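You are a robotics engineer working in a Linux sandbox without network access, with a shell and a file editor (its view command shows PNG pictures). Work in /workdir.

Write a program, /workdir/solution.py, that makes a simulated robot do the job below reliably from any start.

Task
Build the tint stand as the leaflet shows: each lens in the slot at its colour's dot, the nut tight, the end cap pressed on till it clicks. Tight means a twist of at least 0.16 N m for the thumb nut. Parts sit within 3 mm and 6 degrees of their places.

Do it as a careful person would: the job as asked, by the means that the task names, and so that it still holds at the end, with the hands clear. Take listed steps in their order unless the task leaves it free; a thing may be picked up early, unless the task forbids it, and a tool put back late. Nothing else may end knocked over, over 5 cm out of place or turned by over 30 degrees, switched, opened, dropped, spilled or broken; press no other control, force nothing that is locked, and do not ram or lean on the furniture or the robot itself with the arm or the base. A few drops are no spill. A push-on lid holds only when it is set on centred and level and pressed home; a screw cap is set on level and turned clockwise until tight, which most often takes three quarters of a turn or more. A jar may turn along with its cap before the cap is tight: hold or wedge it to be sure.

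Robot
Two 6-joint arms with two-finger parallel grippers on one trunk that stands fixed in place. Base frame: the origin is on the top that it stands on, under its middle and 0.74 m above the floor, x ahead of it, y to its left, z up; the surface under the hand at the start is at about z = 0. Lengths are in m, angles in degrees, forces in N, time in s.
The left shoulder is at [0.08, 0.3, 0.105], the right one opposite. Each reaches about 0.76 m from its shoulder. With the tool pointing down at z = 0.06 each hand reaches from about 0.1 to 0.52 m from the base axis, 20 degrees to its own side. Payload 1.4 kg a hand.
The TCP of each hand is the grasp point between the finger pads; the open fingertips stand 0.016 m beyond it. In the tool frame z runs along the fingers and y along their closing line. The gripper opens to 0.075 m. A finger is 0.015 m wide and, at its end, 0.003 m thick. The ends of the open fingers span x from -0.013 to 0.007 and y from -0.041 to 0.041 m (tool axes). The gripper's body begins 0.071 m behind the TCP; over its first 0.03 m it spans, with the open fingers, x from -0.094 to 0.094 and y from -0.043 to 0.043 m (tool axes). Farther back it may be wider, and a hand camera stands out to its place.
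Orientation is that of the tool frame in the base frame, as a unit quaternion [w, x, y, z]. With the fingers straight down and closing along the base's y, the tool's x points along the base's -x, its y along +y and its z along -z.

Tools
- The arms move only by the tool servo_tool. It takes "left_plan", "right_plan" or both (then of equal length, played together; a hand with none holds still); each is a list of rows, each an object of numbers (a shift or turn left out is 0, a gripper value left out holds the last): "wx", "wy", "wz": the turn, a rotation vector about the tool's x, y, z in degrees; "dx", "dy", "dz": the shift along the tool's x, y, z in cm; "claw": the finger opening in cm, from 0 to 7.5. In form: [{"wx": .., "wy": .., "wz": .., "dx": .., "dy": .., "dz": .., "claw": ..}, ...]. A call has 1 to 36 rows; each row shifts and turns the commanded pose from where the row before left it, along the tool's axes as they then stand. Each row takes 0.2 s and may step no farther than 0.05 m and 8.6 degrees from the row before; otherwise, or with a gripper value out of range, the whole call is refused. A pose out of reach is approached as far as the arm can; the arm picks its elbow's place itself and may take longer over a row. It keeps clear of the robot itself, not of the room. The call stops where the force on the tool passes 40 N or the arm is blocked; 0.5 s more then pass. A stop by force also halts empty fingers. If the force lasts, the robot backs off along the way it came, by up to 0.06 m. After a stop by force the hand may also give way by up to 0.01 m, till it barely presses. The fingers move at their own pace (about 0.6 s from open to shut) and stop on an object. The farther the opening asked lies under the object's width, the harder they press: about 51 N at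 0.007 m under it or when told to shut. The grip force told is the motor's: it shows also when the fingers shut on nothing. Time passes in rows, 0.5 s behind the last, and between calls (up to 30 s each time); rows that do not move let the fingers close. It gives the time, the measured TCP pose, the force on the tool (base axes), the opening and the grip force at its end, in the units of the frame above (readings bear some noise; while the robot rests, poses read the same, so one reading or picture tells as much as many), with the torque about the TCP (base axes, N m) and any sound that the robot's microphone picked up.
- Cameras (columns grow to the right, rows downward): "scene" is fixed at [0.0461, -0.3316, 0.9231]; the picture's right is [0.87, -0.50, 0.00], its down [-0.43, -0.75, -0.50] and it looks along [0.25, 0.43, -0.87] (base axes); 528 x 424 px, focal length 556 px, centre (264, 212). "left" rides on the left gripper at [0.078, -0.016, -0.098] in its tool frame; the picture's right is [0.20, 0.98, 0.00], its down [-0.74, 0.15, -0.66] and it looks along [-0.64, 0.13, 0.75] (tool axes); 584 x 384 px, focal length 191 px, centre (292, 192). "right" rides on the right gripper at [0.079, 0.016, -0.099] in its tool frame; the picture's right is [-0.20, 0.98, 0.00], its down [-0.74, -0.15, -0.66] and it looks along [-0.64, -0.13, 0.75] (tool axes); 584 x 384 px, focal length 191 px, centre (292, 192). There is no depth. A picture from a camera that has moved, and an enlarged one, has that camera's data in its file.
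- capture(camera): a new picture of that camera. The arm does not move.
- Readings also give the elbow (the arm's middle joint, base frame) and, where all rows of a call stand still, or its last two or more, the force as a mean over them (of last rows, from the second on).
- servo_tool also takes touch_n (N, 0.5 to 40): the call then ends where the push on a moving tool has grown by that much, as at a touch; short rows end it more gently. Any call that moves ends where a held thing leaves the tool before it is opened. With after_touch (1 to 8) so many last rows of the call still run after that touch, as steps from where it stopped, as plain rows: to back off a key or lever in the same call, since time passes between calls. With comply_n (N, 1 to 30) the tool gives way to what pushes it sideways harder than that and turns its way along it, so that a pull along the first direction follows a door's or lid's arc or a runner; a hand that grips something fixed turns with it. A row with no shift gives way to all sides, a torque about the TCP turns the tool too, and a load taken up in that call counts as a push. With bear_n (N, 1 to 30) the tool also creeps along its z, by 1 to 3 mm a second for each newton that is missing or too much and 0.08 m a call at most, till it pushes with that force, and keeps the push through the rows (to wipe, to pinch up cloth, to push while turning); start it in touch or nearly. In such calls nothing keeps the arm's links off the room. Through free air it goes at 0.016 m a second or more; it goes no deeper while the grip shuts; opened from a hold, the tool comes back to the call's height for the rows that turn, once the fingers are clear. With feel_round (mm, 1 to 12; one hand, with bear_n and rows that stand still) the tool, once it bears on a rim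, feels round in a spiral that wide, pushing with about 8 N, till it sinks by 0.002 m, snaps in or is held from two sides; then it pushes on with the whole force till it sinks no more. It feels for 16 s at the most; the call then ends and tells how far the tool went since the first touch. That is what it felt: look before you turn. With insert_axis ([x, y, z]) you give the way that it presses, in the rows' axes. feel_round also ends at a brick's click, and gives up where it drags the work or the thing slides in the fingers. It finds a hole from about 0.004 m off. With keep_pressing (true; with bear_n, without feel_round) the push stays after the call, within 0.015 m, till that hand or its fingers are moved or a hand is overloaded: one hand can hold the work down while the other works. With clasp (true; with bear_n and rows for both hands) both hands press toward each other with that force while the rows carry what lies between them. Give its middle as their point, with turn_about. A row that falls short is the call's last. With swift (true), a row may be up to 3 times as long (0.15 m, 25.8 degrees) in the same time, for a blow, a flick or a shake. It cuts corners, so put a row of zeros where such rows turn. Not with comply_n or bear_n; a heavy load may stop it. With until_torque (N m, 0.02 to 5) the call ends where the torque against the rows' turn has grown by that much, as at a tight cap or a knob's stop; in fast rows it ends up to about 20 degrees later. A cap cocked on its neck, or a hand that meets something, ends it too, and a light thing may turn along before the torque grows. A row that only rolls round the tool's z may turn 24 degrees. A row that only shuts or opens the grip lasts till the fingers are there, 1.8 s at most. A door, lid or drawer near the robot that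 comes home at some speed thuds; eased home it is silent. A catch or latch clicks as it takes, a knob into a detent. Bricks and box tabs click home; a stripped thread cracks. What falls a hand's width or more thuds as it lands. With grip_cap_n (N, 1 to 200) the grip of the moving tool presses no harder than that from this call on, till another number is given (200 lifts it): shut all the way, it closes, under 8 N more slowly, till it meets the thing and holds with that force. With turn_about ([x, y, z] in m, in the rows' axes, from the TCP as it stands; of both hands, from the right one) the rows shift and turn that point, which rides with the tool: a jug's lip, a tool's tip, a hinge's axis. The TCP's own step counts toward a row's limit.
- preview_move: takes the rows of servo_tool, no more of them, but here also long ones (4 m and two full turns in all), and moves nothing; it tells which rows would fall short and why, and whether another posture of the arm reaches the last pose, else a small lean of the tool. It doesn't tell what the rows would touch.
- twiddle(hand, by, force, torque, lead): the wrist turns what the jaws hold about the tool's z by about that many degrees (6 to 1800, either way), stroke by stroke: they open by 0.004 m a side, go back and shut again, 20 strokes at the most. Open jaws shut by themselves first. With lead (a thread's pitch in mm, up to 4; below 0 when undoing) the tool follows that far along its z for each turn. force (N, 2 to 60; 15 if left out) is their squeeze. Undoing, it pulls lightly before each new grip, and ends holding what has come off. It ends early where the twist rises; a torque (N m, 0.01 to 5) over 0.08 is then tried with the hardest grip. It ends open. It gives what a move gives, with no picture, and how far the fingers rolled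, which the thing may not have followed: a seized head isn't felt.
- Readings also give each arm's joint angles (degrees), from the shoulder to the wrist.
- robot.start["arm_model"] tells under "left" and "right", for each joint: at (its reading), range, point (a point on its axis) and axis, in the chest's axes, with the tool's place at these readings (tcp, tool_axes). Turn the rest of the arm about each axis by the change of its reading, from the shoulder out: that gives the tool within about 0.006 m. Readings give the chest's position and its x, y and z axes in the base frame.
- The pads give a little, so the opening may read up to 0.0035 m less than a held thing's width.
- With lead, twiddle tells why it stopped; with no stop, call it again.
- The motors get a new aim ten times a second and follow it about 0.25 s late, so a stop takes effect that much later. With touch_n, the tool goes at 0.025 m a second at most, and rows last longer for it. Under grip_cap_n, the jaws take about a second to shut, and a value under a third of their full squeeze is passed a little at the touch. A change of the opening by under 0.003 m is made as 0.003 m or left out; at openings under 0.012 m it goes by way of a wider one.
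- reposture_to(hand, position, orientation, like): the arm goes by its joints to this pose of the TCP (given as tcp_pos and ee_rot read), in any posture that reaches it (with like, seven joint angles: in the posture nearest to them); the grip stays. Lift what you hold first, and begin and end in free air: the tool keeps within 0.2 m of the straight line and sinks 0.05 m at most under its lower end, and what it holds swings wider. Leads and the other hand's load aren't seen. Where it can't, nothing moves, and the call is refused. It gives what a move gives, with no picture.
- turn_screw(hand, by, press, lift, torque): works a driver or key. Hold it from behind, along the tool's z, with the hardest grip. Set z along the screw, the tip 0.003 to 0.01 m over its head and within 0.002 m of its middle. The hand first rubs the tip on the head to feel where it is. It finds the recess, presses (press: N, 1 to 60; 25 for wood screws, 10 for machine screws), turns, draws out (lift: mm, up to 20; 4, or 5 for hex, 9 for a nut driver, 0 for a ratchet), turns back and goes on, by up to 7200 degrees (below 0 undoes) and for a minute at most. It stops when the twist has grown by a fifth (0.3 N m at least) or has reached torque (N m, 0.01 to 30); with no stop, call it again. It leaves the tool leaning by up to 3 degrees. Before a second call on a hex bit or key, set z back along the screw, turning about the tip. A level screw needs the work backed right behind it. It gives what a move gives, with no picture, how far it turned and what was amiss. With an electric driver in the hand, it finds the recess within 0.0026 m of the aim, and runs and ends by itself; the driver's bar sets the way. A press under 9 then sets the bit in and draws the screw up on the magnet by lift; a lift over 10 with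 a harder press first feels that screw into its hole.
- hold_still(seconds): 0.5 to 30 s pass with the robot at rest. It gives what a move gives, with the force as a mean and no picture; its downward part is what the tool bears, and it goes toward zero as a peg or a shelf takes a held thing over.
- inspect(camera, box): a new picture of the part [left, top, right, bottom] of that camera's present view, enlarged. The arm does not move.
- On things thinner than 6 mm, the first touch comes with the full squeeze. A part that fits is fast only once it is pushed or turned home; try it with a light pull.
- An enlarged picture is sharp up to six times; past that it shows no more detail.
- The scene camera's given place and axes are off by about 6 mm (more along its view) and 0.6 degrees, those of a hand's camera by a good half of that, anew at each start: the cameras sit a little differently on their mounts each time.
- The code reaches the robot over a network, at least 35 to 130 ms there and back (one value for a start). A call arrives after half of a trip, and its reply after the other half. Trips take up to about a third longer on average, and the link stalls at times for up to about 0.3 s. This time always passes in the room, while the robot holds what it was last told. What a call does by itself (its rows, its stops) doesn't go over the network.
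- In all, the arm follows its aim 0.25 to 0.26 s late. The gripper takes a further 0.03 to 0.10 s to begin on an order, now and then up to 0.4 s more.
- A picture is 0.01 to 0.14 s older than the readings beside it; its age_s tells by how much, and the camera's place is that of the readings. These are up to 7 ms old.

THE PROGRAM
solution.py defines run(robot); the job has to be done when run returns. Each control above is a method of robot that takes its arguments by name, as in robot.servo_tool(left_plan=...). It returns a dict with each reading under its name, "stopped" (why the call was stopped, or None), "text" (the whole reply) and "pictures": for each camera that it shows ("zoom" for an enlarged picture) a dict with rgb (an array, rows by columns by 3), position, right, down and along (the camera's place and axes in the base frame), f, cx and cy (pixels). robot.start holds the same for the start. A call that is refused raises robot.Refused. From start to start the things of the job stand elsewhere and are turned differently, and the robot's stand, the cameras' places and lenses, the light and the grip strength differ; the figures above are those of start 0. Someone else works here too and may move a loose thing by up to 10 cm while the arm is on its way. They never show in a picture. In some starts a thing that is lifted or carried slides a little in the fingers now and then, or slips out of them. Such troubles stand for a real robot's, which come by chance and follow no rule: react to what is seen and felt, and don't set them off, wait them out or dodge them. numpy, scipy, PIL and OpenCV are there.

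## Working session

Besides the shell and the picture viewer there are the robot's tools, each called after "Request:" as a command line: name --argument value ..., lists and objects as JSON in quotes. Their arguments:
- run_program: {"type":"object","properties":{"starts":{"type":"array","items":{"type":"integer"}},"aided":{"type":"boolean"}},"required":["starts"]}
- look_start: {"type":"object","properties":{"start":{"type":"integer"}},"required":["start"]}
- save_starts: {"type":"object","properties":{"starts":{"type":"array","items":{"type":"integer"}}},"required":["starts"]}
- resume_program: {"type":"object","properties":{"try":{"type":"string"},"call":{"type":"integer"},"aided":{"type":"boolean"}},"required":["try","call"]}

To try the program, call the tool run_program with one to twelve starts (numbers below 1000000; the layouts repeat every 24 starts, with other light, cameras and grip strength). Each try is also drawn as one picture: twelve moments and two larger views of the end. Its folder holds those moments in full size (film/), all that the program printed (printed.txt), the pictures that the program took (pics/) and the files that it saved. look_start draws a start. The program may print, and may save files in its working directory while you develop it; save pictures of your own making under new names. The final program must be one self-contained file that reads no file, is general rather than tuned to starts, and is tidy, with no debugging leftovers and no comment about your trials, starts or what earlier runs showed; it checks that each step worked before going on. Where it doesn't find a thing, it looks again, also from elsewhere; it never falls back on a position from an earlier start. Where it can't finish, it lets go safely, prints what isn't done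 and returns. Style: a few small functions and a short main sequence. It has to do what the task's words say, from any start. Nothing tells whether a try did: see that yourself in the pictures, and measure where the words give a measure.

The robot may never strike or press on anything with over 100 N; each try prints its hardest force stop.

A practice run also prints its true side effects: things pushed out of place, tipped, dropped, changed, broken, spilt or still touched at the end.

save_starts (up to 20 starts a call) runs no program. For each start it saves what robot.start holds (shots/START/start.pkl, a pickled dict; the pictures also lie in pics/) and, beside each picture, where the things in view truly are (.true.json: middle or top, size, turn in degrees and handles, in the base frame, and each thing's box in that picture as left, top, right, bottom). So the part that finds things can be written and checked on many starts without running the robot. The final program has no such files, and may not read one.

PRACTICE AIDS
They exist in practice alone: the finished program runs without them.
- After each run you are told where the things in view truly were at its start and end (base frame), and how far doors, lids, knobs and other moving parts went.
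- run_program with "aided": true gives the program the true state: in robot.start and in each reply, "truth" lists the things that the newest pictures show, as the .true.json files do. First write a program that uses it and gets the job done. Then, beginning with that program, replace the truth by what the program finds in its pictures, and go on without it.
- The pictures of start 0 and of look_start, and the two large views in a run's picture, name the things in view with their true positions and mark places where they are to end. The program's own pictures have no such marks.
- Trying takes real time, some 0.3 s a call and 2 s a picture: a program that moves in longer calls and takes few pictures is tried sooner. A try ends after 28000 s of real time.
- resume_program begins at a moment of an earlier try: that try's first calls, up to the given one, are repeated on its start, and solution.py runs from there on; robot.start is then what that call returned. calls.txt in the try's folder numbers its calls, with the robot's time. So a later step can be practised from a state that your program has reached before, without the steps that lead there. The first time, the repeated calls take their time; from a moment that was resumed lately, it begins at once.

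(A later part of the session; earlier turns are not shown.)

View /workdir/runs/055_start53/film.png

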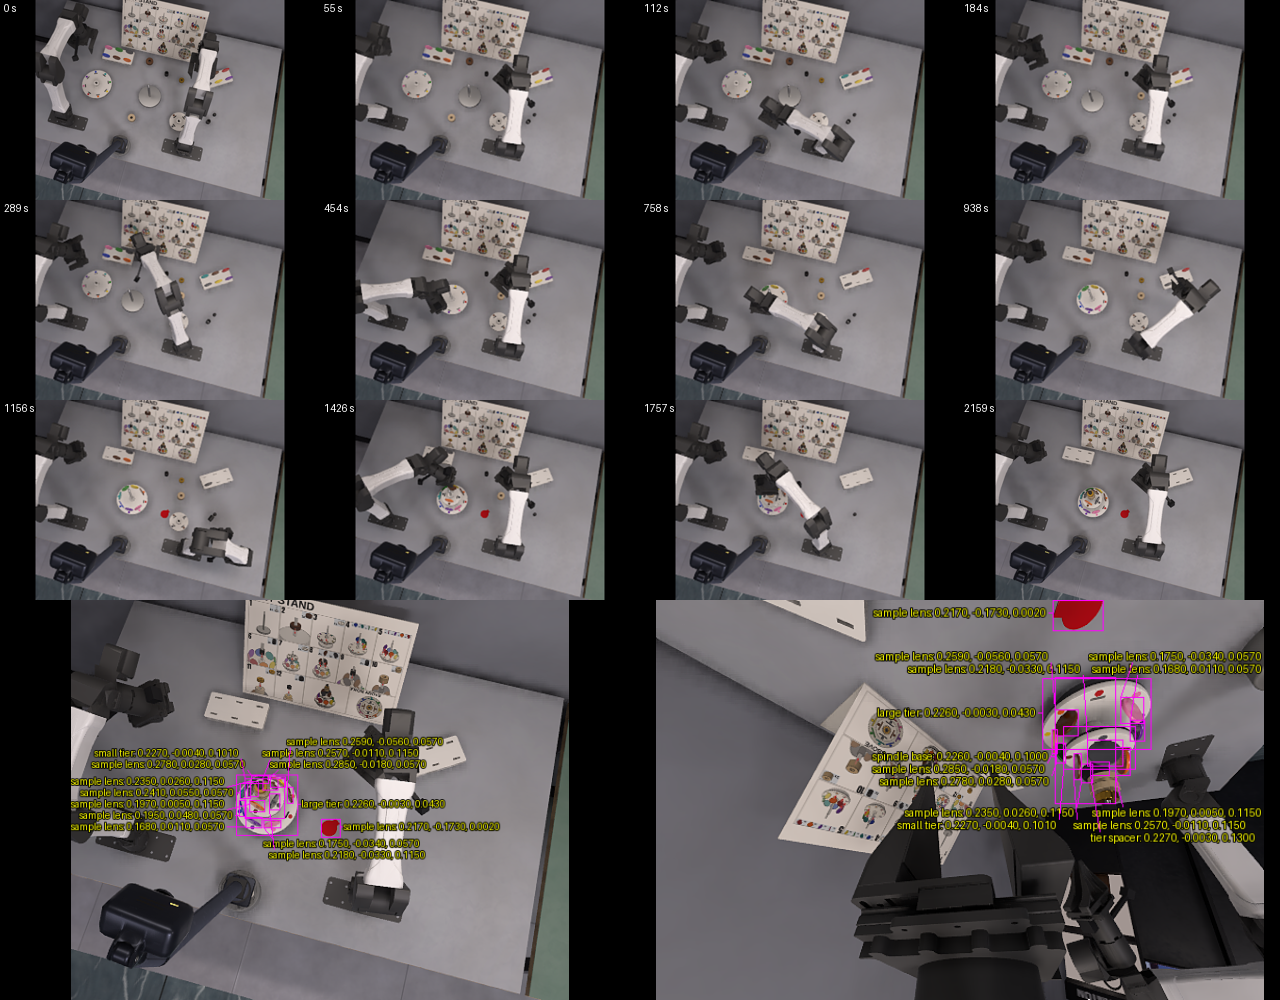

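```bash
cd /workdir; sed -n '/^\[545 /,/^\[616 /p' runs/055_start53/log.txt | grep  'fit.*lens' | cut -c1-150 | head -50; cat src/i_fallen.py
```

```text
[552 998s]   fit right red lens 0.6 moved [ 0.2  0.2 -0.3  1.8  0.5  2.2] err [-9.1 -9.6  5.2] dyaw -87 tilt 0 z [0.006, 0.057]
[556 1013s]   fit right red lens 0.53 moved [ 0.2 -0.2 -0.1 -0.1 -0.3  1.6] err [-9.2 -9.6  5.3] dyaw -89 tilt 0 z [0.006, 0.057]
[556 1013s]   fit right red lens 0.68 moved [-0.7 -1.2 -0.9 -1.5 -0.3  3.9] err [ -9.3 -10.2   6.4] dyaw -92 tilt 0 z [0.006, 0.057]
[556 1013s]   fit right red lens 0.68 moved [ 4.8 -2.9  0.5  0.6  0.3  6.9] err [-14.1  -7.8   2.8] dyaw -95 tilt 0 z [0.006, 0.057]
[558 1015s]   fit right red lens 0.66 moved [-0.5  0.1 -0.2 -0.1  0.   0.1] err [ -9.  -10.4   6.9] dyaw -92 tilt 0 z [0.006, 0.057]
[558 1015s]   fit right red lens 0.68 moved [-1.2  0.1 -0.1 -0.1  0.3  0.2] err [ -8.6 -11.    7. ] dyaw -92 tilt 0 z [0.006, 0.057]
[558 1015s]   fit right red lens 0.66 moved [-2.1  0.1 -0.  -0.1  0.3  0.2] err [ -8.3 -11.6   7.4] dyaw -92 tilt 0 z [0.006, 0.057]
[562 1021s]   fit right red lens 0.79 moved [ 0.3  0.   0.7 -0.2  0.   0.1] err [ -8.6 -10.    7.6] dyaw -92 tilt 0 z [0.03, 0.081]
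[565 1033s]   fit right red lens 0.8 moved [-0.   0.  -0.  -0.   0.2 -0.1] err [ -3.4 -18.    0.1] dyaw -58 tilt 71 z [0.262, 0.305]
[568 1041s]   fit left red lens 0.82 moved [ 0.1  0.5  0.2 -0.1  0.   0. ] err [ -2.6 -17.7  -0.5] dyaw -58 tilt 71 z [0.262, 0.305]
[570 1043s]   fit left red lens 0.8 moved [-0.1  0.   0.1 -0.1  0.1  0. ] err [ -2.6 -17.6  -0.5] dyaw -58 tilt 71 z [0.262, 0.305]
[577 1061s]   fit left red lens 0.73 moved [-0.1  0.2  0.2  0.1  0.1  0.2] err [ -2.7 -17.3   0.9] dyaw -58 tilt 71 z [0.26, 0.304]
[580 1070s]   fit left red lens 0.78 moved [-0.1  0.2 -0.1  0.3 -0.   0. ] err [ 1.8 -5.1 -7.2] dyaw -95 tilt 161 z [0.062, 0.123]
[581 1070s]   fit right red lens 0.57 moved [-1.1 -0.2  1.3  0.  -1.1  0.1] err [ 0.2 -5.7 -6.3] dyaw -95 tilt 161 z [0.062, 0.123]
[581 1070s]   fit right red lens 0.61 moved [-0.6  0.2  0.5  0.1 -1.4  0.3] err [ 0.6 -5.3 -6.9] dyaw -95 tilt 161 z [0.062, 0.123]
[581 1070s]   fit right red lens 0.52 moved [-0.5  0.2  0.3 -2.4 -2.5  0.3] err [ 0.2 -4.1 -7.1] dyaw -95 tilt 161 z [0.062, 0.123]
[585 1076s]   fit left red lens 0.76 moved [-0.  -0.   0.1 -0.1  0.1  0. ] err [ 1.  -5.4 -7.2] dyaw -95 tilt 160 z [0.05, 0.111]
[586 1076s]   fit right red lens 0.52 moved [-0.5 -0.1  0.3  0.  -0.1  0.1] err [ 0.3 -5.6 -7. ] dyaw -95 tilt 160 z [0.05, 0.111]
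[586 1076s]   fit right red lens 0.57 moved [-0.3  0.   0.  -0.3 -0.8 -0.1] err [ 0.3 -5.3 -7.2] dyaw -95 tilt 160 z [0.05, 0.111]
[586 1076s]   fit right red lens 0.57 moved [-1.6 -0.4 -0.2 -3.4  1.2 -0.2] err [-0.1 -4.3 -7.5] dyaw -95 tilt 160 z [0.05, 0.111]
[592 1091s]   fit left red lens 0.71 moved [-0.  -0.  -0.   0.1 -0.  -0.1] err [ 0.1 -6.3 -1.8] dyaw -91 tilt 152 z [0.033, 0.098]
[593 1091s]   fit right red lens 0.19 moved [ 0.3 -0.  -0.4  0.1 -0.   0.1] err [ 0.6 -6.5 -2.3] dyaw -91 tilt 152 z [0.033, 0.098]
[593 1091s]   fit right red lens 0.69 moved [-0.6 -1.  -1.2 -2.2 -0.2 -1. ] err [-0.4 -6.5 -3.1] dyaw -92 tilt 152 z [0.033, 0.098]
[593 1091s]   fit right red lens 0.66 moved [-1.3 -2.  -3.2 -3.6  0.2 -1. ] err [-0.9 -6.9 -5.1] dyaw -92 tilt 152 z [0.033, 0.098]
[595 1094s]   fit left red lens 0.76 moved [-1.3  0.7 -2.1  1.8 -0.7  0.8] err [-1.1 -7.5 -4.9] dyaw -92 tilt 151 z [0.047, 0.112]
[596 1094s]   fit right red lens 0.54 moved [ 0.1 -0.  -0.1 -0.2 -0.1 -0. ] err [-1.4 -7.  -5.7] dyaw -92 tilt 151 z [0.047, 0.112]
[596 1094s]   fit right red lens 0.54 moved [ 0.1 -0.  -0.1 -0.9 -0.1  0.1] err [-1.5 -6.7 -5.7] dyaw -92 tilt 151 z [0.047, 0.112]
[596 1094s]   fit right red lens 0.61 moved [-0.6  0.4 -0.5  0.4  1.6  0.9] err [-1.4 -6.8 -6.2] dyaw -91 tilt 151 z [0.047, 0.112]
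[600 1107s]   fit left red lens 1.0 moved [ 0.   0.1 -0.1  0.2 -0.  -0. ] err [-1.2 -6.7 -6.2] dyaw -92 tilt 151 z [0.033, 0.098]
[601 1107s]   fit right red lens 0.67 moved [ 0.1 -0.  -0.1 -0.1 -0.  -0.1] err [-0.8 -6.8 -6.4] dyaw -92 tilt 151 z [0.033, 0.098]
[601 1107s]   fit right red lens 0.7 moved [ 0.1  0.  -0.1  0.5 -0.   0.4] err [-0.8 -7.  -6.4] dyaw -91 tilt 151 z [0.033, 0.098]
[601 1107s]   fit right red lens 0.79 moved [-0.1  0.4 -0.5  0.6  0.8  0.9] err [-0.7 -6.7 -6.8] dyaw -91 tilt 151 z [0.033, 0.098]
[613 1118s]   fit left red lens 0.43 moved [0.2 0.  0.  0.1 0.1 0.6] err [-38.6 -27.4   0.6] dyaw 46 tilt 0 z [0.032, 0.083]
[613 1118s]   fit left red lens 0.58 moved [0.1 0.1 0.1 0.3 0.1 0.5] err [-38.6 -27.5   0.7] dyaw 46 tilt 0 z [0.032, 0.083]
[613 1118s]   fit left red lens 0.32 moved [0.6 4.6 0.6 1.7 0.5 0.3] err [-38.1 -23.5   1.3] dyaw 45 tilt 0 z [0.032, 0.083]
[614 1118s]   fit right red lens 0.21 moved [ 2.9 -0.1 -1.4 -0.   2.4  0.1] err [-35.8 -26.7  -0.6] dyaw 45 tilt 0 z [0.032, 0.083]
[614 1118s]   fit right red lens 0.31 moved [ 2.  -0.3 -0.5 -0.1  1.7 -0.2] err [-37.  -26.9   0.3] dyaw 45 tilt 0 z [0.032, 0.083]
[614 1118s]   fit right red lens 0.34 moved [ 2.8 -0.5 -0.2  0.3  2.6 -1.9] err [-35.8 -27.3   0.6] dyaw 44 tilt 0 z [0.032, 0.083]


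# ---------------------------------------------------------------- a lens that has fallen

WHITE = 0.37
OUTLINE = moved(turn("x", 90), trace(level(np.r_[np.roll(circle(0.021), -40, 0)[:41], oblong(-0.009, 0.009, -LENS_MIDDLE, -0.019)[[3, 0, 1, 2]]], 0)))


def likeness(picture, lens, table):
    """How much each pixel's colour is like that of a lens, from 0 to 1, given the table's colour."""
    tints, wanted = picture.tones - table - WHITE, np.array(TINTS[lens.colour])
    light, hue = tints.mean(2, keepdims=True), wanted - wanted.mean()
    strength = np.clip((tints - light) @ hue / (hue @ hue), 0.6, 1.8)[..., None]
    hue_miss = norm(tints - light - strength * hue, axis=2) / (0.12 + 0.2 * norm(hue))
    return np.exp(-hue_miss ** 2 - ((light[..., 0] - wanted.mean()) / (0.3 + 0.7 * norm(hue))) ** 2).astype(np.float32)


def surfaces(scene):
    """Points over the table, the racks and the tiers, as high as a lying and as a standing lens."""
    points = level(grid(*WORK_AREA, 0.005), 0.005)
    for thing in scene.all("rack") + scene.all(*DOTS):
        over = thing.shape.solids[0].heights(level(apply(inv(thing.pose()), points)[:, :2], 0.005)).max(1) < 0
        points[over, 2] = origin(thing.pose())[2] + PLATE + 0.005
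    return np.r_[points, points + [0, 0, 0.022]]


def colour_votes(scene, picture, lens, points):
    """How much of the lens's colour a picture shows at each point, where no known thing accounts for it."""
    arm = picture.arm
    arm.table = np.median(sample(picture.tones, open_table(scene, picture)[1]), axis=0)
    like = likeness(picture, lens, arm.table)
    patches = (cv2.GaussianBlur(like, (0, 0), 1.2) - 1.8 * cv2.GaussianBlur(like, (0, 0), 18))[..., None]
    votes = sample(patches, picture.pixels(apply(inv(arm.camera()), points)))[:, 0]
    votes[votes < 0.2] = 0
    votes[votes > 0] *= scene.in_sight(picture, points[votes > 0], scene.belief.mean)
    return votes


def colour_spots(scene, lens):
    """The few spots, likeliest first, where pictures from high up show the colour of a lens."""
    points, votes = surfaces(scene), 0
    for arm in scene.arms:
        arm.grip(0.013)
        for lookout in LOOKOUTS[:3] + LOOKOUTS[4:]:
            travel(scene, arm, posture(arm, *lookout + scene.random.normal(0, 2 * scene.troubles, 3)))
            votes = votes + colour_votes(scene, arm.picture(), lens, points)
        park(scene, arm)
    best = np.argsort(-votes)[:1500]
    points, votes = points[best], votes[best]
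    distances = norm(points[:, None] - points, axis=2)
    density = np.exp(-(distances / 0.02) ** 2) @ votes * np.exp(-norm(points - lens.lost_at, axis=1) / 0.25)
    for _ in range(3):
        note("spot", points[density.argmax()], density.max())
        yield points[density.argmax()]
        density[distances[density.argmax()] < 0.06] = 0


def outline_contrast(view, centres, reach):
    """How well the outline of a lens at these poses of its centre parts its colour from the rest of a view."""
    picture, camera, like = view
    pixels, normals = picture.project(moved(inv(camera) @ centres, OUTLINE))
    reach = reach * picture.f / norm(origin(centres[0]) - origin(camera))
    like = cv2.GaussianBlur(like, (0, 0), reach / 2)[..., None]
    return abs(((sample(like, pixels + reach * normals) - sample(like, pixels - reach * normals))[..., 0] * picture.inside(pixels)).mean(1))


def search_lens(scene, views, spot):
    """The pose of a lens near a spot that suits some views best."""
    best = shift(*spot + [0, 0, 0.008])[None]
    others = np.array([origin(thing.pose() @ CENTRE) for thing in scene.all("lens") if thing.known()])
    for scale in np.geomspace(1, 0.03, 14):
        draws = np.repeat(best, 4000 // len(best), 0) @ twist(scene.random.normal(0, scale * spread(14, 14, 60, 60), (4000, 6)))
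        draws[::3] = draws[::3] @ turn("y", scene.random.uniform(0, 360, len(draws[::3])))
        draws = np.r_[best, draws]
        score = sum(outline_contrast(view, draws, (2 + 6 * scale) * MM) for view in views)
        score -= norm(origin(draws)[:, None] - others, axis=2).min(1) < 0.012
        best = draws[np.argsort(100 * np.maximum(-apply(draws, OUTLINE[:, :3])[..., 2].min(1), 0) * (1 - scale) - score)[:40]]
    note("searched", score.max() / len(views), origin(best[0]))
    return best[0] @ inv(CENTRE)


def examine(scene, lens, spot):
    """Looks closely at a spot from several sides; tells whether the lens lies there."""
    arm, views = scene.nearest_arm(spot), []
    arm.grip(0.075)
    x, y, _ = spot - origin(arm_base(arm.side))
    for aside in -70, 70, 0:
        azimuths = np.arctan2(y, x) / DEG + aside + np.arange(-45, 46, 15)
        tools = np.vstack([shift(*spot) @ grasps(SHAPES["lens"], azimuths, lean) @ shift(z=-0.05) for lean in (0, 15, 30, 45)])
        scores = rate(scene, arm, [tools], [], 0.075) - np.tile(abs(azimuths - azimuths[3]), 4) / 60
        if scores.max() > -np.inf:
            travel(scene, arm, arm.reading(tools[scores.argmax()]))
            picture = scene.zoom(arm, spot[None], 0.06)
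            views.append((picture, arm.camera(), likeness(picture, lens, arm.table)))
    if views:
        scene.belief.put(lens, None, search_lens(scene, views, spot), spread(1.5, 1.5, 3, 3))
        if not scene.observe(picture, lens, 0.55):
            lens.place = None
    park(scene, arm)
    return lens.known()


def find_lens(scene, lens):
    if not any(examine(scene, lens, spot) for spot in colour_spots(scene, lens)):
        raise Trouble(f"cannot find the {lens}")


MEETING = np.array([0.33, 0, 0.26])


def odd_grasps():
    """Grasps of a lens from all sides, across its rim and across its faces, and how well they lead on to the usual ones."""
    rim, faces = SHAPES["lens by its rim"], SHAPES["lens"]
    across = [turn("x", side) @ grasps(rim, 90, lean) for side in (90, -90) for lean in (-20, 0, 20, 35)]
    edgewise = inv(CENTRE) @ shift(z=0.003) @ grasps(faces, np.array([0, 180]), 14)
    for shape, angles, poses in (rim, np.r_[-45:46:15, 135:226:15], across), (faces, AZIMUTHS[::2], edgewise):
        poses = (CENTRE @ turn("y", angles)[:, None] @ poses).reshape(-1, 4, 4)
        yield shape, poses, 3 * poses[:, 2, 2] - 2 * abs(poses[:, 2, 1]) if shape is rim else np.full(len(poses), -1)


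def pick_anyhow(scene, lens):
    """Picks a lens by whichever grasp is free."""
    grazed, choices = [thing for thing in scene.all("rack", "lens", "leaflet", *DOTS) if thing.known() and thing is not lens], []
    for arm, (lens.shape, poses, worths) in product(scene.arms, odd_grasps()):
        scores = rate_tools(scene, arm, lens, [lens.pose() @ poses], grazed=grazed) + worths / 2
        choices.append((scores.max(), arm, lens.shape, poses[scores.argmax()]))
    _, arm, lens.shape, grasp = choices[best_of([choice[0] for choice in choices], f"pick up the {lens}")[0]]
    note("anyhow", [round(c[0], 1) for c in choices], untwist(grasp))
    pick(scene, arm, lens, grasp)


def meeting_postures(scene, giver, taker, lens, poses):
    """For each grasp of the taker: the readings of both arms where they meet with most ease, and how much that is."""
    places = twist(np.c_[scene.random.normal(MEETING, 0.03, (6000, 3)), Rotation.random(6000, scene.random).as_rotvec()])
    giving = giver.exact_reading(giver.tool_for(places))
    fit = np.flatnonzero(giver.leeway(giving).min(1) > 15)
    fit = fit[clearance(giver, giving[fit], giver.width, obstacles(scene, giver) + [(TABLE, HERE, 0)]) > 0.025]
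    taking = taker.exact_reading(places[fit, None, None] @ poses[:, None] @ [HERE, lens.shape.back])
    ease = np.minimum(taker.leeway(taking).min((2, 3)), giver.leeway(giving[fit]).min(1)[:, None])
    best = ease.argmax(0)
    return zip(giving[fit[best]], taking[best, np.arange(len(poses))], ease.max(0))


def hand_over(scene, lens, wanted, merits):
    """Passes a held lens to the other hand: by one of the wanted grasps, or else by one that may lead there."""
    giver, taker, choices = lens.parent, scene.other(lens.parent), []
    still = solids_of(thing for thing in scene.found() if thing is not lens) + [(TABLE, HERE, 0)]
    offers = [(SHAPES["lens"], wanted, merits + 20), *odd_grasps()]
    for lens.shape, poses, worths in offers:
        for grasp, worth, (giving, taking, ease) in zip(poses, worths, meeting_postures(scene, giver, taker, lens, poses)):
            if worth > -np.inf and ease > 6:
                room = still + [(*pair, 0) for pair in giver.solids(giving, giver.width)]
                gap = min(*clearance(taker, taking, opening(lens), room), *clearance(taker, taking[:1], lens.shape.width, room))
                choices.append((worth + np.log(gap * min(ease, 20)) if gap > 1.5 * MM else -np.inf, lens.shape, grasp, giving))
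        if any(choice[0] > 0 for choice in choices):
            break
    _, lens.shape, grasp, giving = choices[best_of([choice[0] for choice in choices] + [-np.inf], f"pass on the {lens}")[0]]
    note("handing", giver.name, lens.shape.width, untwist(grasp), giving, max(c[0] for c in choices))
    travel(scene, giver, giving)
    check_hold(scene, giver)
    pick(scene, taker, lens, grasp)
```

```bash
cd /workdir; cat src/d_see.py src/g_handle.py
```

```text
# ---------------------------------------------------------------- pictures

FRAME, FOCAL = np.array([584, 384]), 190.8
SEATED, IN_HAND = spread(0.25, 0.1, 0.7, 0.7), spread(1.2, 1.2, 1.5, 1.5)
NUDGED, SPUN = spread(1.5, 0, 0, 0.2), spread(0, 0, 0, 1.5)
FIT_FLOOR = np.diag(spread(0.15, 0.15, 0.12, 0.12) ** 2)


def sample(image, pixels):
    flat = pixels.reshape(-1, 2).astype(np.float32)
    padded = np.pad(flat, ((0, 1024 - len(flat) % 1024), (0, 0))).reshape(-1, 1024, 2)
    values = cv2.remap(image, padded, None, cv2.INTER_LINEAR, borderMode=cv2.BORDER_REPLICATE)
    return values.reshape(-1, image.shape[2])[:len(flat)].reshape(pixels.shape[:-1] + (-1,))


def zoom_box(points, margin):
    """The part of a hand camera's view that holds these points (camera frame), or None."""
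    points = points[points[:, 2] > 0.02]
    pixels = points[:, :2] / points[:, 2:] * FOCAL + FRAME / 2
    if not ((pixels > 0) & (pixels < FRAME)).all(1).any():
        return None
    room = margin * FOCAL / points[:, 2:]
    low, high = np.maximum((pixels - room).min(0), 0), np.minimum((pixels + room).max(0), FRAME)
    half = FRAME / 2 * np.clip(((high - low) / FRAME).max(), 1 / 6, 0.99)
    middle = np.clip((low + high) / 2, half + 0.1, FRAME - half - 0.1)
    return np.r_[middle - half, middle + half]


class Picture:
    """A hand camera's picture; it is valid until that arm moves."""

    def __init__(self, arm, data):
        self.arm, self.f, self.centre = arm, data["f"], np.array([data["cx"], data["cy"]]) - 0.5
        self.rgb, self.size = data["rgb"], np.array(data["rgb"].shape[1::-1])
        self.smooth = cv2.GaussianBlur(self.rgb.astype(np.float32), (0, 0), 0.9)
        self.tones = np.log(self.smooth + 12)
        dy, dx = np.gradient(self.smooth, axis=(0, 1))
        power = (dx * dx + dy * dy).sum(2)
        noise = max(9 * np.median(power), 3)
        self.grain = np.dstack([(dx * dx - dy * dy).sum(2), 2 * (dx * dy).sum(2)]) / (power + noise)[..., None]

    def pixels(self, points):
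        return points[..., :2] / np.maximum(points[..., 2:], 0.01) * self.f + self.centre

    def rays(self, pixels):
        return np.c_[(pixels - self.centre) / self.f, np.ones(len(pixels))]

    def inside(self, pixels):
        return ((pixels > 3) & (pixels < self.size - 4)).all(-1)

    def project(self, edges):
        """Pixels and normals of edge points given in the camera's frame."""
        pixels = self.pixels(edges[..., :3])
        along = unit(self.pixels(edges[..., :3] + 1e-5 * edges[..., 3:]) - pixels)
        return pixels, along[..., ::-1] * [1, -1]

    def support(self, edges, blur):
        """How well each edge point agrees with the picture's edges, from -1 to 1."""
        pixels, n = self.project(edges)
        grain = sample(cv2.GaussianBlur(self.grain, (0, 0), blur), pixels) * max(1, 0.55 * blur)
        agreement = grain[..., 0] * (n[..., 0] ** 2 - n[..., 1] ** 2) + grain[..., 1] * 2 * n[..., 0] * n[..., 1]
        return np.tanh(1.5 * agreement) * self.inside(pixels)

    def nearest_edges(self, pixels, normals, reach):
        """The distance along each normal to the likeliest edge, and how clear that edge is."""
        steps = np.arange(-int(2 * reach) - 3, int(2 * reach) + 4) / 2
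        line = pixels[:, None] + steps[:, None] * normals[:, None]
        profile = sum(sample(self.smooth, line + k * normals[:, None, ::-1] * [1, -1]) for k in (-1.5, 0, 1.5)) / 3
        slope, steps = norm(profile[:, 2:] - profile[:, :-2], axis=2), steps[2:-2]
        before, peak, after = slope[:, :-2], slope[:, 1:-1], slope[:, 2:]
        grain = sample(self.grain, line[:, 2:-2])
        nx, ny = normals.T[..., None]
        clear = np.maximum(grain[..., 0] * (nx * nx - ny * ny) + grain[..., 1] * 2 * nx * ny, 0)
        clear *= (peak >= before) & (peak > after)
        best = (np.arange(len(pixels)), (clear * peak ** 0.25 * np.exp(-(steps / reach) ** 2)).argmax(1))
        nudge = 0.25 * (before - after)[best] / np.minimum((before - 2 * peak + after)[best], -1e-6)
        return steps[best[1]] + np.clip(nudge, -0.3, 0.3), clear[best]

    def tone(self, points):
        """The median log colour at these points of the world."""
        return np.median(sample(self.tones, self.pixels(apply(inv(self.arm.camera()), points))), axis=-2)


class Scene:
    """The arms, the things and what the pictures tell about them."""

    def __init__(self, robot):
        self.belief, self.random, self.troubles = Belief(), np.random.default_rng(0), 0
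        self.arms = [Arm(robot, self.belief, name) for name in SIDES]
        kinds = ["large tier", "small tier", "rack", "rack", "stand", "leaflet", "collar", "spacer", "spacer", "drum", "nut", "cap"]
        self.things = [Thing(self.belief, kind) for kind in kinds + ["lens"] * 12]
        self.stand = self.all("stand")[0]
        for k, lens in enumerate(self.all("lens")):
            self.belief.put(lens, self.all("rack")[k // 6], RACK_PLACES[k % 6], SEATED)

    def all(self, *kinds):
        return [thing for thing in self.things if thing.kind in kinds]

    def found(self):
        return [thing for thing in self.things if thing.known()]

    def children(self, parent):
        return [thing for thing in self.things if thing.parent is parent]

    def other(self, arm):
        return self.arms[arm is self.arms[0]]

    def nearest_arm(self, point):
        return self.arms[bool(point[1] < 0)]

    def fixtures(self):
        return [(MAST, HERE)] + [(solid, arm_base(side)) for side in SIDES.values() for solid in FOOT]

    def in_sight(self, picture, points, x, own=None):
        """Which points of the world the picture shows."""
        camera = picture.arm.camera(x)
        seen = picture.inside(picture.pixels(apply(inv(camera), points)))
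        covers = [(s, pose, -0.3 * MM if thing is own else 0.6 * MM) for thing in self.found() for s, pose in thing.solids(x)]
        if own is None or own.kind != "fingers":
            covers += [(s, pose, 1.2 * MM) for arm in self.arms for s, pose in arm.solids(arm.q, arm.width, x)]
        for solid, pose, grown in covers + [(s, pose, 0) for s, pose in self.fixtures()]:
            local = apply(inv(pose), np.r_[points[seen], origin(camera)[None]])
            seen[seen] = ~solid.hides(local[:-1], local[-1:], grown)
        return seen

    def visible_edges(self, picture, thing, x):
        pose = thing.pose(x)
        edges = thing.shape.edges(origin(inv(pose) @ picture.arm.camera(x))[None])
        edges = [edges[self.in_sight(picture, apply(pose, edges[:, :3]), x, thing)]]
        for child in self.children(thing) if thing.kind in ("rack", "stand") else []:
            if child.kind not in DOTS:
                own = self.visible_edges(picture, child, x)[::3 if child.kind == "lens" else 1]
                edges.append(moved(inv(pose) @ child.pose(x), own))
        return np.vstack(edges)

    def search(self, picture, edges, pose, cov):
        """Tries poses drawn from the belief; gives the best one's twist and how fine the search got."""
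        edges = edges[::len(edges) // 70 + 1]
        values, vectors = np.linalg.eigh(cov)
        root = vectors * np.sqrt(np.maximum(values, 0))
        pixels = picture.pixels(apply(pose @ twist(np.r_[np.zeros((1, 6)), root.T]), edges[:, :3]))
        scatter = np.sqrt(np.square(pixels[1:] - pixels[0]).sum((0, 2)).mean())
        blur = min(scatter / 7, norm(pixels[0].std(0)) / 5)
        best, scale = np.zeros((1, 6)), 1.4
        while scatter * scale > 3:
            draws = np.r_[best, np.repeat(best, 1600 // len(best), 0) + scale * self.random.normal(size=(1600, 6))]
            score = picture.support(moved(pose @ twist(draws @ root.T), edges), max(blur, 1)).mean(1)
            best = draws[np.argsort(0.003 * np.square(draws).sum(1) - score)[:16]]
            scale, blur = scale * 0.55, blur * 0.7
        return root @ best[0], np.clip(scatter / 3, 3, 8)

    def fit(self, picture, thing, slack=0):
        """Fits a thing's edges to a picture: the share that matched (None if too few show), mean and covariance.

        With slack, the believed place only serves to start from."""
        prior, cov = self.belief.saved()
        relative = lambda state: inv(picture.arm.camera(state)) @ thing.pose(state)
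        edges = self.visible_edges(picture, thing, prior)
        if len(edges) < 12:
            return None, prior, cov
        pose, jac = self.belief.linearise(relative, prior)
        start, reach = self.search(picture, edges, pose, jac @ cov @ jac.T)
        x = prior + cov @ jac.T @ np.linalg.solve(jac @ cov @ jac.T + 1e-6 * FIT_FLOOR, start)
        cov[thing.slot, thing.slot] += np.diag(spread(slack, 0, 0, 0) ** 2)
        for step, reach in enumerate(np.geomspace(reach, 2, 6)):
            pose, jac = self.belief.linearise(relative, x)
            edges = self.visible_edges(picture, thing, x) if step % 3 == 0 else edges
            if len(edges) < 12:
                return None, prior, cov
            info, pull, quality = edge_evidence(picture, edges, pose, reach, thing.shape.radius)
            gain = cov @ jac.T @ inv(np.eye(6) + info @ jac @ cov @ jac.T)
            x = prior + gain @ (pull + info @ jac @ (x - prior))
        cov = cov - gain @ info @ jac @ cov
        return quality, x, (cov + cov.T) / 2

    def observe(self, picture, thing, needed=0.45, slack=0):
        """Takes a fit over if it is good; None if the thing hardly shows."""
        quality, mean, cov = self.fit(picture, thing, slack)
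        if quality is not None and quality > needed:
            self.belief.mean, self.belief.cov = mean, cov
        return quality if quality is None else quality > needed

    def track(self, picture, thing):
        """Like observe, but allows for a thing that has slid a little and an arm that has flexed."""
        before, fits = self.belief.saved(), []
        for doubt in 0, 1, 3.5:
            if thing.parent is self.stand:
                self.belief.loosen(self.stand.slot, doubt * NUDGED)
            if thing.parent is None:
                self.belief.loosen(thing.slot, doubt * (NUDGED + SPUN * (thing is not self.stand)))
            else:
                self.belief.loosen(thing.slot, doubt * (SPUN if thing.parent is self.stand else IN_HAND))
            self.belief.loosen(picture.arm.wobble, min(doubt, 1) * WOBBLE)
            quality, mean, cov = self.fit(picture, thing)
            self.belief.mean, self.belief.cov = before[0].copy(), before[1].copy()
            if quality is None:
                break
            fits.append((quality - 0.07 * len(fits), mean, cov))
            if fits[-1][0] > 0.7:
                break
        if not fits:
            return None
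        quality, mean, cov = max(fits, key=lambda fit: fit[0])
        if quality > 0.45:
            self.belief.mean, self.belief.cov = mean, cov
        return bool(quality > 0.45)

    def zoom(self, arm, points, margin=0.012):
        box = zoom_box(apply(inv(arm.camera()), points), margin)
        return None if box is None else arm.picture(box)


def edge_evidence(picture, edges, pose, reach, size):
    """What the nearest edges say about a twist of the pose, in information form, and the share that matched."""
    pixels, normals = picture.project(moved(pose, edges))
    slopes = ((picture.pixels(apply(pose @ twist(1e-6 * np.eye(6)), edges[:, :3])) - pixels) * normals).sum(2).T / 1e-6
    miss, clear = picture.nearest_edges(pixels, normals, reach)
    coarse = 0.2 * MM * picture.f / np.median(apply(pose, edges[:, :3])[:, 2])
    sigma = np.hypot(reach / 3, coarse)
    weight = clear / (1 + (miss / sigma) ** 2) / sigma ** 2 / 2
    info, pull = (slopes.T * weight) @ slopes, (slopes.T * weight) @ miss
    depth = np.r_[origin(inv(pose)) * (3 * MM / size) ** 2, 0, 0, 0]
    soften = inv(np.eye(6) + info @ (FIT_FLOOR + np.outer(depth, depth)))
    return soften @ info, soften @ pull, np.mean(np.minimum(1.5 * clear, 1) * (abs(miss) < 1.2 + 1.5 * coarse))


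# ---------------------------------------------------------------- looking round, picking up, setting down

LOOKOUTS = [(45, -35, 105), (-5, -35, 105), (-5, 35, -105), (20, -15, 80), (-25, -30, 85), (15, 20, -85)]
LIFT, STATION = shift(z=0.028), np.array([0.24, 0])


def wake(scene):
    """Lifts the hands off the table and finds how their cameras sit."""
    for arm in scene.arms:
        x, y, _ = origin(arm.pose())
        lifted = shift(x, y, 0.28) @ turn("z", arm.q[0]) @ turn("y", -30) @ turn("z", arm.q[5]) @ FLIP
        arm.play(glide(arm.side, arm.q, arm.reading(lifted)))
        park(scene, arm)
        for width in 0.075, 0.035:
            arm.grip(width)
            calibrate_mount(scene, arm)


def missing(scene):
    return [thing for thing in scene.things if (not thing.tint.any() if thing.kind == "lens" else not thing.known())]


def survey(scene, thorough=False):
    """Looks from high up, and again from elsewhere, until everything is found."""
    for (count, lookouts), arm in product(enumerate([LOOKOUTS[:3], LOOKOUTS[3:], LOOKOUTS]), scene.arms):
        if not (missing(scene) or thorough and count == 0):
            return
        arm.grip(0.013)
        for lookout in lookouts:
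            if missing(scene) or thorough and count == 0:
                travel(scene, arm, posture(arm, *lookout + scene.random.normal(0, 3 * count, 3)))
                scan(scene, arm)
        park(scene, arm)
    if missing(scene):
        raise Trouble("cannot find the " + ", ".join(map(str, missing(scene))))


def look(scene, arm, *things, around=None):
    """Takes one enlarged picture and fits these things to it: True, False or None (hidden) for each."""
    around = np.vstack([apply(thing.pose(), thing.shape.corners) for thing in things]) if around is None else around
    picture = scene.zoom(arm, around)
    return [picture and scene.track(picture, thing) for thing in things]


def look_twice(scene, *things, around=None):
    """Looks with both cameras; tells for each thing whether one of them found it in place."""
    return [any(results) for results in zip(*[look(scene, arm, *things, around=around) for arm in scene.arms])]


def confirm(scene, arm, thing):
    """Refines where a thing is; a loose one that has gone from there counts as lost."""
    root = thing if thing.root() in scene.arms else thing.root()
    if look(scene, arm, root) == [False]:
        if root.parent is None and root.shape is not SHAPES["keyed stand"]:
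            root.lose()
        raise Trouble(f"the {root} is not where it was")
    if thing is not root:
        look(scene, arm, thing)


def opening(thing):
    return min(thing.shape.width + (0.014 if thing.kind == "lens" else 0.026), 0.075)


def rate_tools(scene, arm, thing, exact, spared=(), grazed=()):
    """How well the arm can take some poses and grip or release a thing at the last, with the ways there and up."""
    last, back = exact[-1], thing.shape.back
    return rate(scene, arm, exact, [last @ (back + HERE) / 2, last @ back, LIFT @ last], opening(thing), [thing, *spared], grazed)


def pick(scene, arm, thing, grasp, sway=HERE):
    """Grips a thing with the tool at this pose in its frame, and lifts it a little or has the other hand let go of it."""
    giver = thing.parent
    arm.grip(opening(thing))
    travel(scene, arm, arm.reading(thing.seat() @ sway @ grasp @ thing.shape.back))
    for back in 0.02, 0:
        before = origin(thing.pose())
        confirm(scene, arm, thing)
        if norm(origin(thing.pose()) - before) > 0.02:
            raise Trouble(f"the {thing} has moved")
        arm.reach(thing.seat() @ sway @ grasp @ shift(z=-back), within=0.002)
    arm.grip(0)
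    if abs(arm.width - thing.shape.width + MM) > 0.0024:
        let_go(arm, thing)
        if thing.kind == "lens" and giver not in scene.arms and scene.troubles:
            thing.lose()
        raise Trouble(f"missed the {thing}")
    scene.belief.put(thing, arm, inv(grasp), IN_HAND * (thing.shape.width > 0.01 or [1, 0.25, 1, 0.4, 1, 0.4]))
    arm.held, arm.held_width = thing, arm.width
    if giver in scene.arms:
        let_go(giver, thing, giver.width + 0.012)
        park(scene, giver)
    else:
        arm.reach(LIFT @ arm.pose(), 0.01, 0.005)
    check_hold(scene, arm)


def check_hold(scene, arm):
    """Measures how the held thing sits in the fingers."""
    if arm.empty() or look(scene, arm, arm.held) == [False]:
        raise Trouble(f"the {arm.held} does not sit right in the hand")


def let_go(arm, thing, width=None):
    arm.held = None
    arm.grip(width or opening(thing))
    arm.step(after=thing.shape.back)
    arm.rebase()


def plan(scene, thing, places, yaws, leans, spared=()):
    """The arm, the grasp and the yaw that suit both where a round thing is and the places it has to pass."""
    poses, scores = [grasps(thing.shape, AZIMUTHS, lean) for lean in leans], []
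    steps = np.round((AZIMUTHS[:, None] + yaws + 180) / 7.5).astype(int) % len(AZIMUTHS)
    for arm, k in product(scene.arms, range(len(leans))):
        placing = rate_tools(scene, arm, thing, [place @ poses[k] for place in places], spared)
        scores.append(rate_tools(scene, arm, thing, [thing.pose() @ poses[k]])[:, None] + placing[steps] - 0.2 * k)
        if thing.shape is SHAPES["keyed stand"]:
            scores[-1][abs(np.sin(AZIMUTHS * DEG)) > 0.4] = -np.inf
        if thing.kind in DOTS:
            scores[-1] -= (yaws / 70) ** 2
    a, k, g, y = best_of(np.reshape(scores, (2, len(leans), *steps.shape)), f"move the {thing}")
    return scene.arms[a], poses[k][g], turn("z", yaws[y])


def touch_down(arm, place, step=3 * MM):
    """Lowers the held thing from over a place until it rests on something."""
    for depth in np.arange(0, 0.016, step):
        if arm.push(arm.tool_for(shift(z=-depth) @ place), stride=0.003)[2] < -1.2 * MM:
            return


def carry_to(scene, thing, place, yaws=AZIMUTHS):
    """Moves a thing to a place on the table, where it may be turned by any of these yaws."""
    choices = (yaws, LEANS[:1] if thing is scene.stand else LEANS) if upright(thing) else (np.zeros(1), SIDEWAYS)
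    arm, grasp, turned = plan(scene, thing, [shift(z=0.01) @ place, place], *choices)
    pick(scene, arm, thing, grasp)
    set_down(scene, arm, place @ turned)
    park(scene, arm)


def set_down(scene, arm, place):
    """Puts the held thing on the table at this pose."""
    def resting(x):
        pose = thing.pose(x)
        return shift(pose[..., 0, 3], pose[..., 1, 3]) @ turn("z", bearing(pose @ inv(place))) @ shift(*-place[:2, 3]) @ place
    thing = arm.held
    travel(scene, arm, arm.reading(arm.tool_for(shift(z=0.03) @ place)))
    check_hold(scene, arm)
    arm.reach(arm.tool_for(shift(z=0.008) @ place), 0.01, 0.0015)
    touch_down(arm, place)
    scene.belief.put(thing, None, resting, spread(3, 0.2, 0.1, 3))
    let_go(arm, thing)
    confirm(scene, arm, thing)


def put_aside(scene, arm):
    """Stands the held part on the table wherever the hand can."""
    part = arm.held
    scene.belief.loosen(part.slot, IN_HAND)
    look_twice(scene, part)
    places = (shift(*STATION) if part is scene.stand else vacant_place(scene, part)) @ turn("z", AZIMUTHS)
    set_down(scene, arm, places[best_of(rate_tools(scene, arm, part, [arm.tool_for(places)]), f"put the {part} down")])


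def free_gap(scene, spots, needs):
    """For each spot, the least room left to the things listed with the distance they need from it."""
    gaps = [np.ones(len(spots))]
    for solids, need in needs:
        for solid, pose in solids:
            gaps.append(solid.heights(apply(inv(pose), level(spots, 0.006))).max(1) - need)
    return np.min(gaps, 0)


def vacant_place(scene, part):
    """A free place near a part and well away from the station, turned toward its arm as the stand is or lying across."""
    spots, size, (x, y, _) = grid((0.16, -0.52), (0.46, 0.53), 0.02), part.shape.radius, origin(part.pose())
    others = [pair for thing in scene.found() if thing is not part for pair in thing.solids()[:1]] + scene.fixtures()
    room = np.minimum(free_gap(scene, spots, [(others, size)]), norm(spots - STATION, axis=1) - 0.11 - size)
    base = origin(arm_base(part.parent.side if part.parent in scene.arms else np.sign(y)))[:2]
    awkward = np.maximum(abs(norm(spots - base, axis=1) - 0.29) - 0.05, 0) + (spots[:, 1] * base[1] < 0)
    score = np.minimum(room, 0.06) + 3 * np.minimum(room - 0.015, 0) - 0.05 * norm(spots - [x, y], axis=1) - 0.5 * awkward
    spot = spots[(score + scene.random.normal(0, 0.004 * scene.troubles, len(spots))).argmax()]
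    outward, to_station = np.angle(([spot, STATION] - base) @ [1, 1j], True)
    if part.parent is None and not upright(part):
        return shift(*spot) @ turn("z", outward + scene.random.choice([-80, 80])) @ part.shape.on_side
    return shift(*spot) @ turn("z", bearing(scene.stand.pose()) + outward - to_station)
```

```bash
cd /workdir; for k in 48 49 50 51 52 53 54 55 56 57 58 59; do echo "== $k"; grep -E '!! (trouble|INJECT|FAILED)|DONE cap' runs/055_start$k/log.txt | grep -v 'injected slip' | cut -c1-110 | head -14; done
```

```text
== 48
[106 200s] !! trouble the left arm was stopped: stopped in row 9 (left hand): the held thing left the tool; th
[344 613s] !! INJECT green lens
[465 873s] !! trouble the green lens does not sit right
[545 984s] !! trouble the green lens is not seen in its slot
[665 1318s] !! trouble no pose to seat the green lens
[987 1872s] !! trouble the small tier does not go over the shaft
[1169 2210s] !! INJECT spacer
[1275 2404s] !! trouble the right arm was stopped: stopped in row 5 (right hand): the held thing left the tool
[1477 2931s] CHECKPOINT 1477 DONE cap real 3733 cpu 202
== 49
[173 268s] !! trouble the stand is not where it was
[425 661s] !! INJECT yellow lens
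[495 850s] !! trouble no free way for the left arm
[671 1155s] !! INJECT spacer
[1176 2230s] CHECKPOINT 1176 DONE cap real 3127 cpu 173
== 50
[695 1226s] !! INJECT brown lens
[772 1422s] !! trouble no free way for the right arm
[820 1512s] !! trouble the right arm was stopped: stopped in row 4 (right hand): the force on the tool passed 
[851 1560s] !! trouble the right arm was stopped: stopped in row 7 (right hand): the force on the tool passed 
[854 1568s] !! trouble cannot free the hands
[1136 2116s] !! INJECT nut
[1230 2360s] !! trouble missed the nut
[1294 2556s] !! trouble missed the nut
[1336 2686s] !! trouble missed the nut
[1350 2711s] !! trouble missed the nut
[1391 2827s] !! trouble missed the nut
[1391 2827s] !! FAILED nut
== 51
[194 328s] !! INJECT blue lens
[757 1429s] !! INJECT spacer
[782 1489s] !! trouble the left arm was stopped: stopped in row 5 (left hand): the force on the tool passed it
[794 1514s] !! trouble the left arm was stopped: stopped in row 5 (left hand): the force on the tool passed it
[806 1537s] !! trouble the left arm was stopped: stopped in row 4 (left hand): the force on the tool passed it
[818 1562s] !! trouble the left arm was stopped: stopped in row 5 (left hand): the force on the tool passed it
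[830 1587s] !! trouble the left arm was stopped: stopped in row 4 (left hand): the force on the tool passed it
[830 1587s] !! FAILED spacer
== 52
[290 515s] !! INJECT green lens
[361 695s] !! trouble the green lens is not where it was
[371 726s] !! trouble the green lens is not where it was
[381 757s] !! trouble the green lens is not where it was
[387 779s] !! trouble the left arm was stopped: stopped in row 17 (left hand): the held thing left the tool; t
[733 1467s] !! trouble no free way for the left arm
[747 1504s] !! trouble the left arm was stopped: stopped in row 6 (left hand): the held thing left the tool; t
[1007 1957s] !! INJECT nut
[1203 2489s] CHECKPOINT 1203 DONE cap real 3215 cpu 180
== 53
[506 862s] !! INJECT red lens
[625 1146s] !! INJECT spacer
[1104 2159s] CHECKPOINT 1104 DONE cap real 3005 cpu 163
== 54
[278 438s] !! INJECT teal lens
[421 725s] !! trouble the right arm was stopped: stopped in row 2 (right hand): the force on the tool passed i
[450 767s] !! trouble the right arm was stopped: stopped in row 2 (right hand): the force on the tool passed i
[481 812s] !! trouble the right arm was stopped: stopped in row 5 (right hand): the force on the tool passed i
[1005 1699s] !! INJECT spacer
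[1006 1702s] !! trouble the right arm was stopped: stopped in row 13 (right hand): the force on the tool passe
[1089 1848s] !! trouble the right arm was stopped: out of reach
[1101 1872s] !! trouble the right arm was stopped: out of reach
[1288 2387s] CHECKPOINT 1288 DONE cap real 3446 cpu 172
== 55
[649 1080s] !! INJECT grey lens
[697 1218s] !! trouble no pose to pick up the grey lens
[701 1221s] !! trouble no pose to pick up the grey lens
[705 1225s] !! trouble no pose to pick up the grey lens
[709 1230s] !! trouble no pose to pick up the grey lens
[713 1234s] !! trouble no pose to pick up the grey lens
[713 1234s] !! FAILED grey
[753 1300s] !! INJECT spacer
[1073 2044s] CHECKPOINT 1073 DONE cap real 2782 cpu 145
== 56
[508 877s] !! INJECT red lens
[567 1035s] !! trouble missed the red lens
[612 1176s] !! trouble no pose to pick up the red lens
[616 1180s] !! trouble no pose to pick up the red lens
[620 1185s] !! trouble no pose to pick up the red lens
[624 1190s] !! trouble no pose to pick up the red lens
[624 1190s] !! FAILED red
[636 1210s] !! INJECT spacer
[692 1329s] !! trouble the small tier is not where it was
[763 1475s] !! trouble the brown lens has moved
[1144 2336s] CHECKPOINT 1144 DONE cap real 3031 cpu 147
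== 57
[199 356s] !! trouble the collar is not where it was
[667 1242s] !! INJECT brown lens
[1062 2169s] !! INJECT cap
[1108 2277s] !! trouble the cap is not where it was
[1179 2430s] !! trouble the cap does not sit right in the hand
[1260 2594s] !! trouble the cap does not sit right in the hand
[1269 2612s] !! trouble no pose to bring the cap over the stud
[1278 2626s] !! trouble no pose to bring the cap over the stud
[1278 2626s] !! FAILED cap
== 58
[541 917s] !! INJECT red lens
[850 1547s] !! INJECT drum
[1106 2168s] CHECKPOINT 1106 DONE cap real 2878 cpu 153
== 59
[607 1032s] !! INJECT brown lens
[691 1245s] !! trouble the right arm was stopped: stopped in row 6 (right hand): the arm was blocked (hand on 
[713 1285s] !! trouble the right arm was stopped: stopped in row 5 (right hand): the arm was blocked; the comm
[741 1330s] !! trouble the right arm was stopped: stopped in row 6 (right hand): the arm was blocked; the comm
[891 1553s] !! trouble the right arm was stopped: stopped in row 6 (right hand): the force on the tool passed 
[899 1573s] !! trouble no free way for the left arm
[899 1573s] !! FAILED brown
[952 1672s] !! trouble the grey lens does not sit right
[1004 1745s] !! trouble the grey lens does not sit right
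[1048 1803s] !! trouble the grey lens does not sit right
[1062 1821s] !! trouble the left arm was stopped: stopped in row 4 (left hand): the force on the tool passed i
[1369 2519s] !! INJECT cap
[1444 2679s] !! trouble no pose to move the cap
[1448 2683s] !! trouble no pose to move the cap
```

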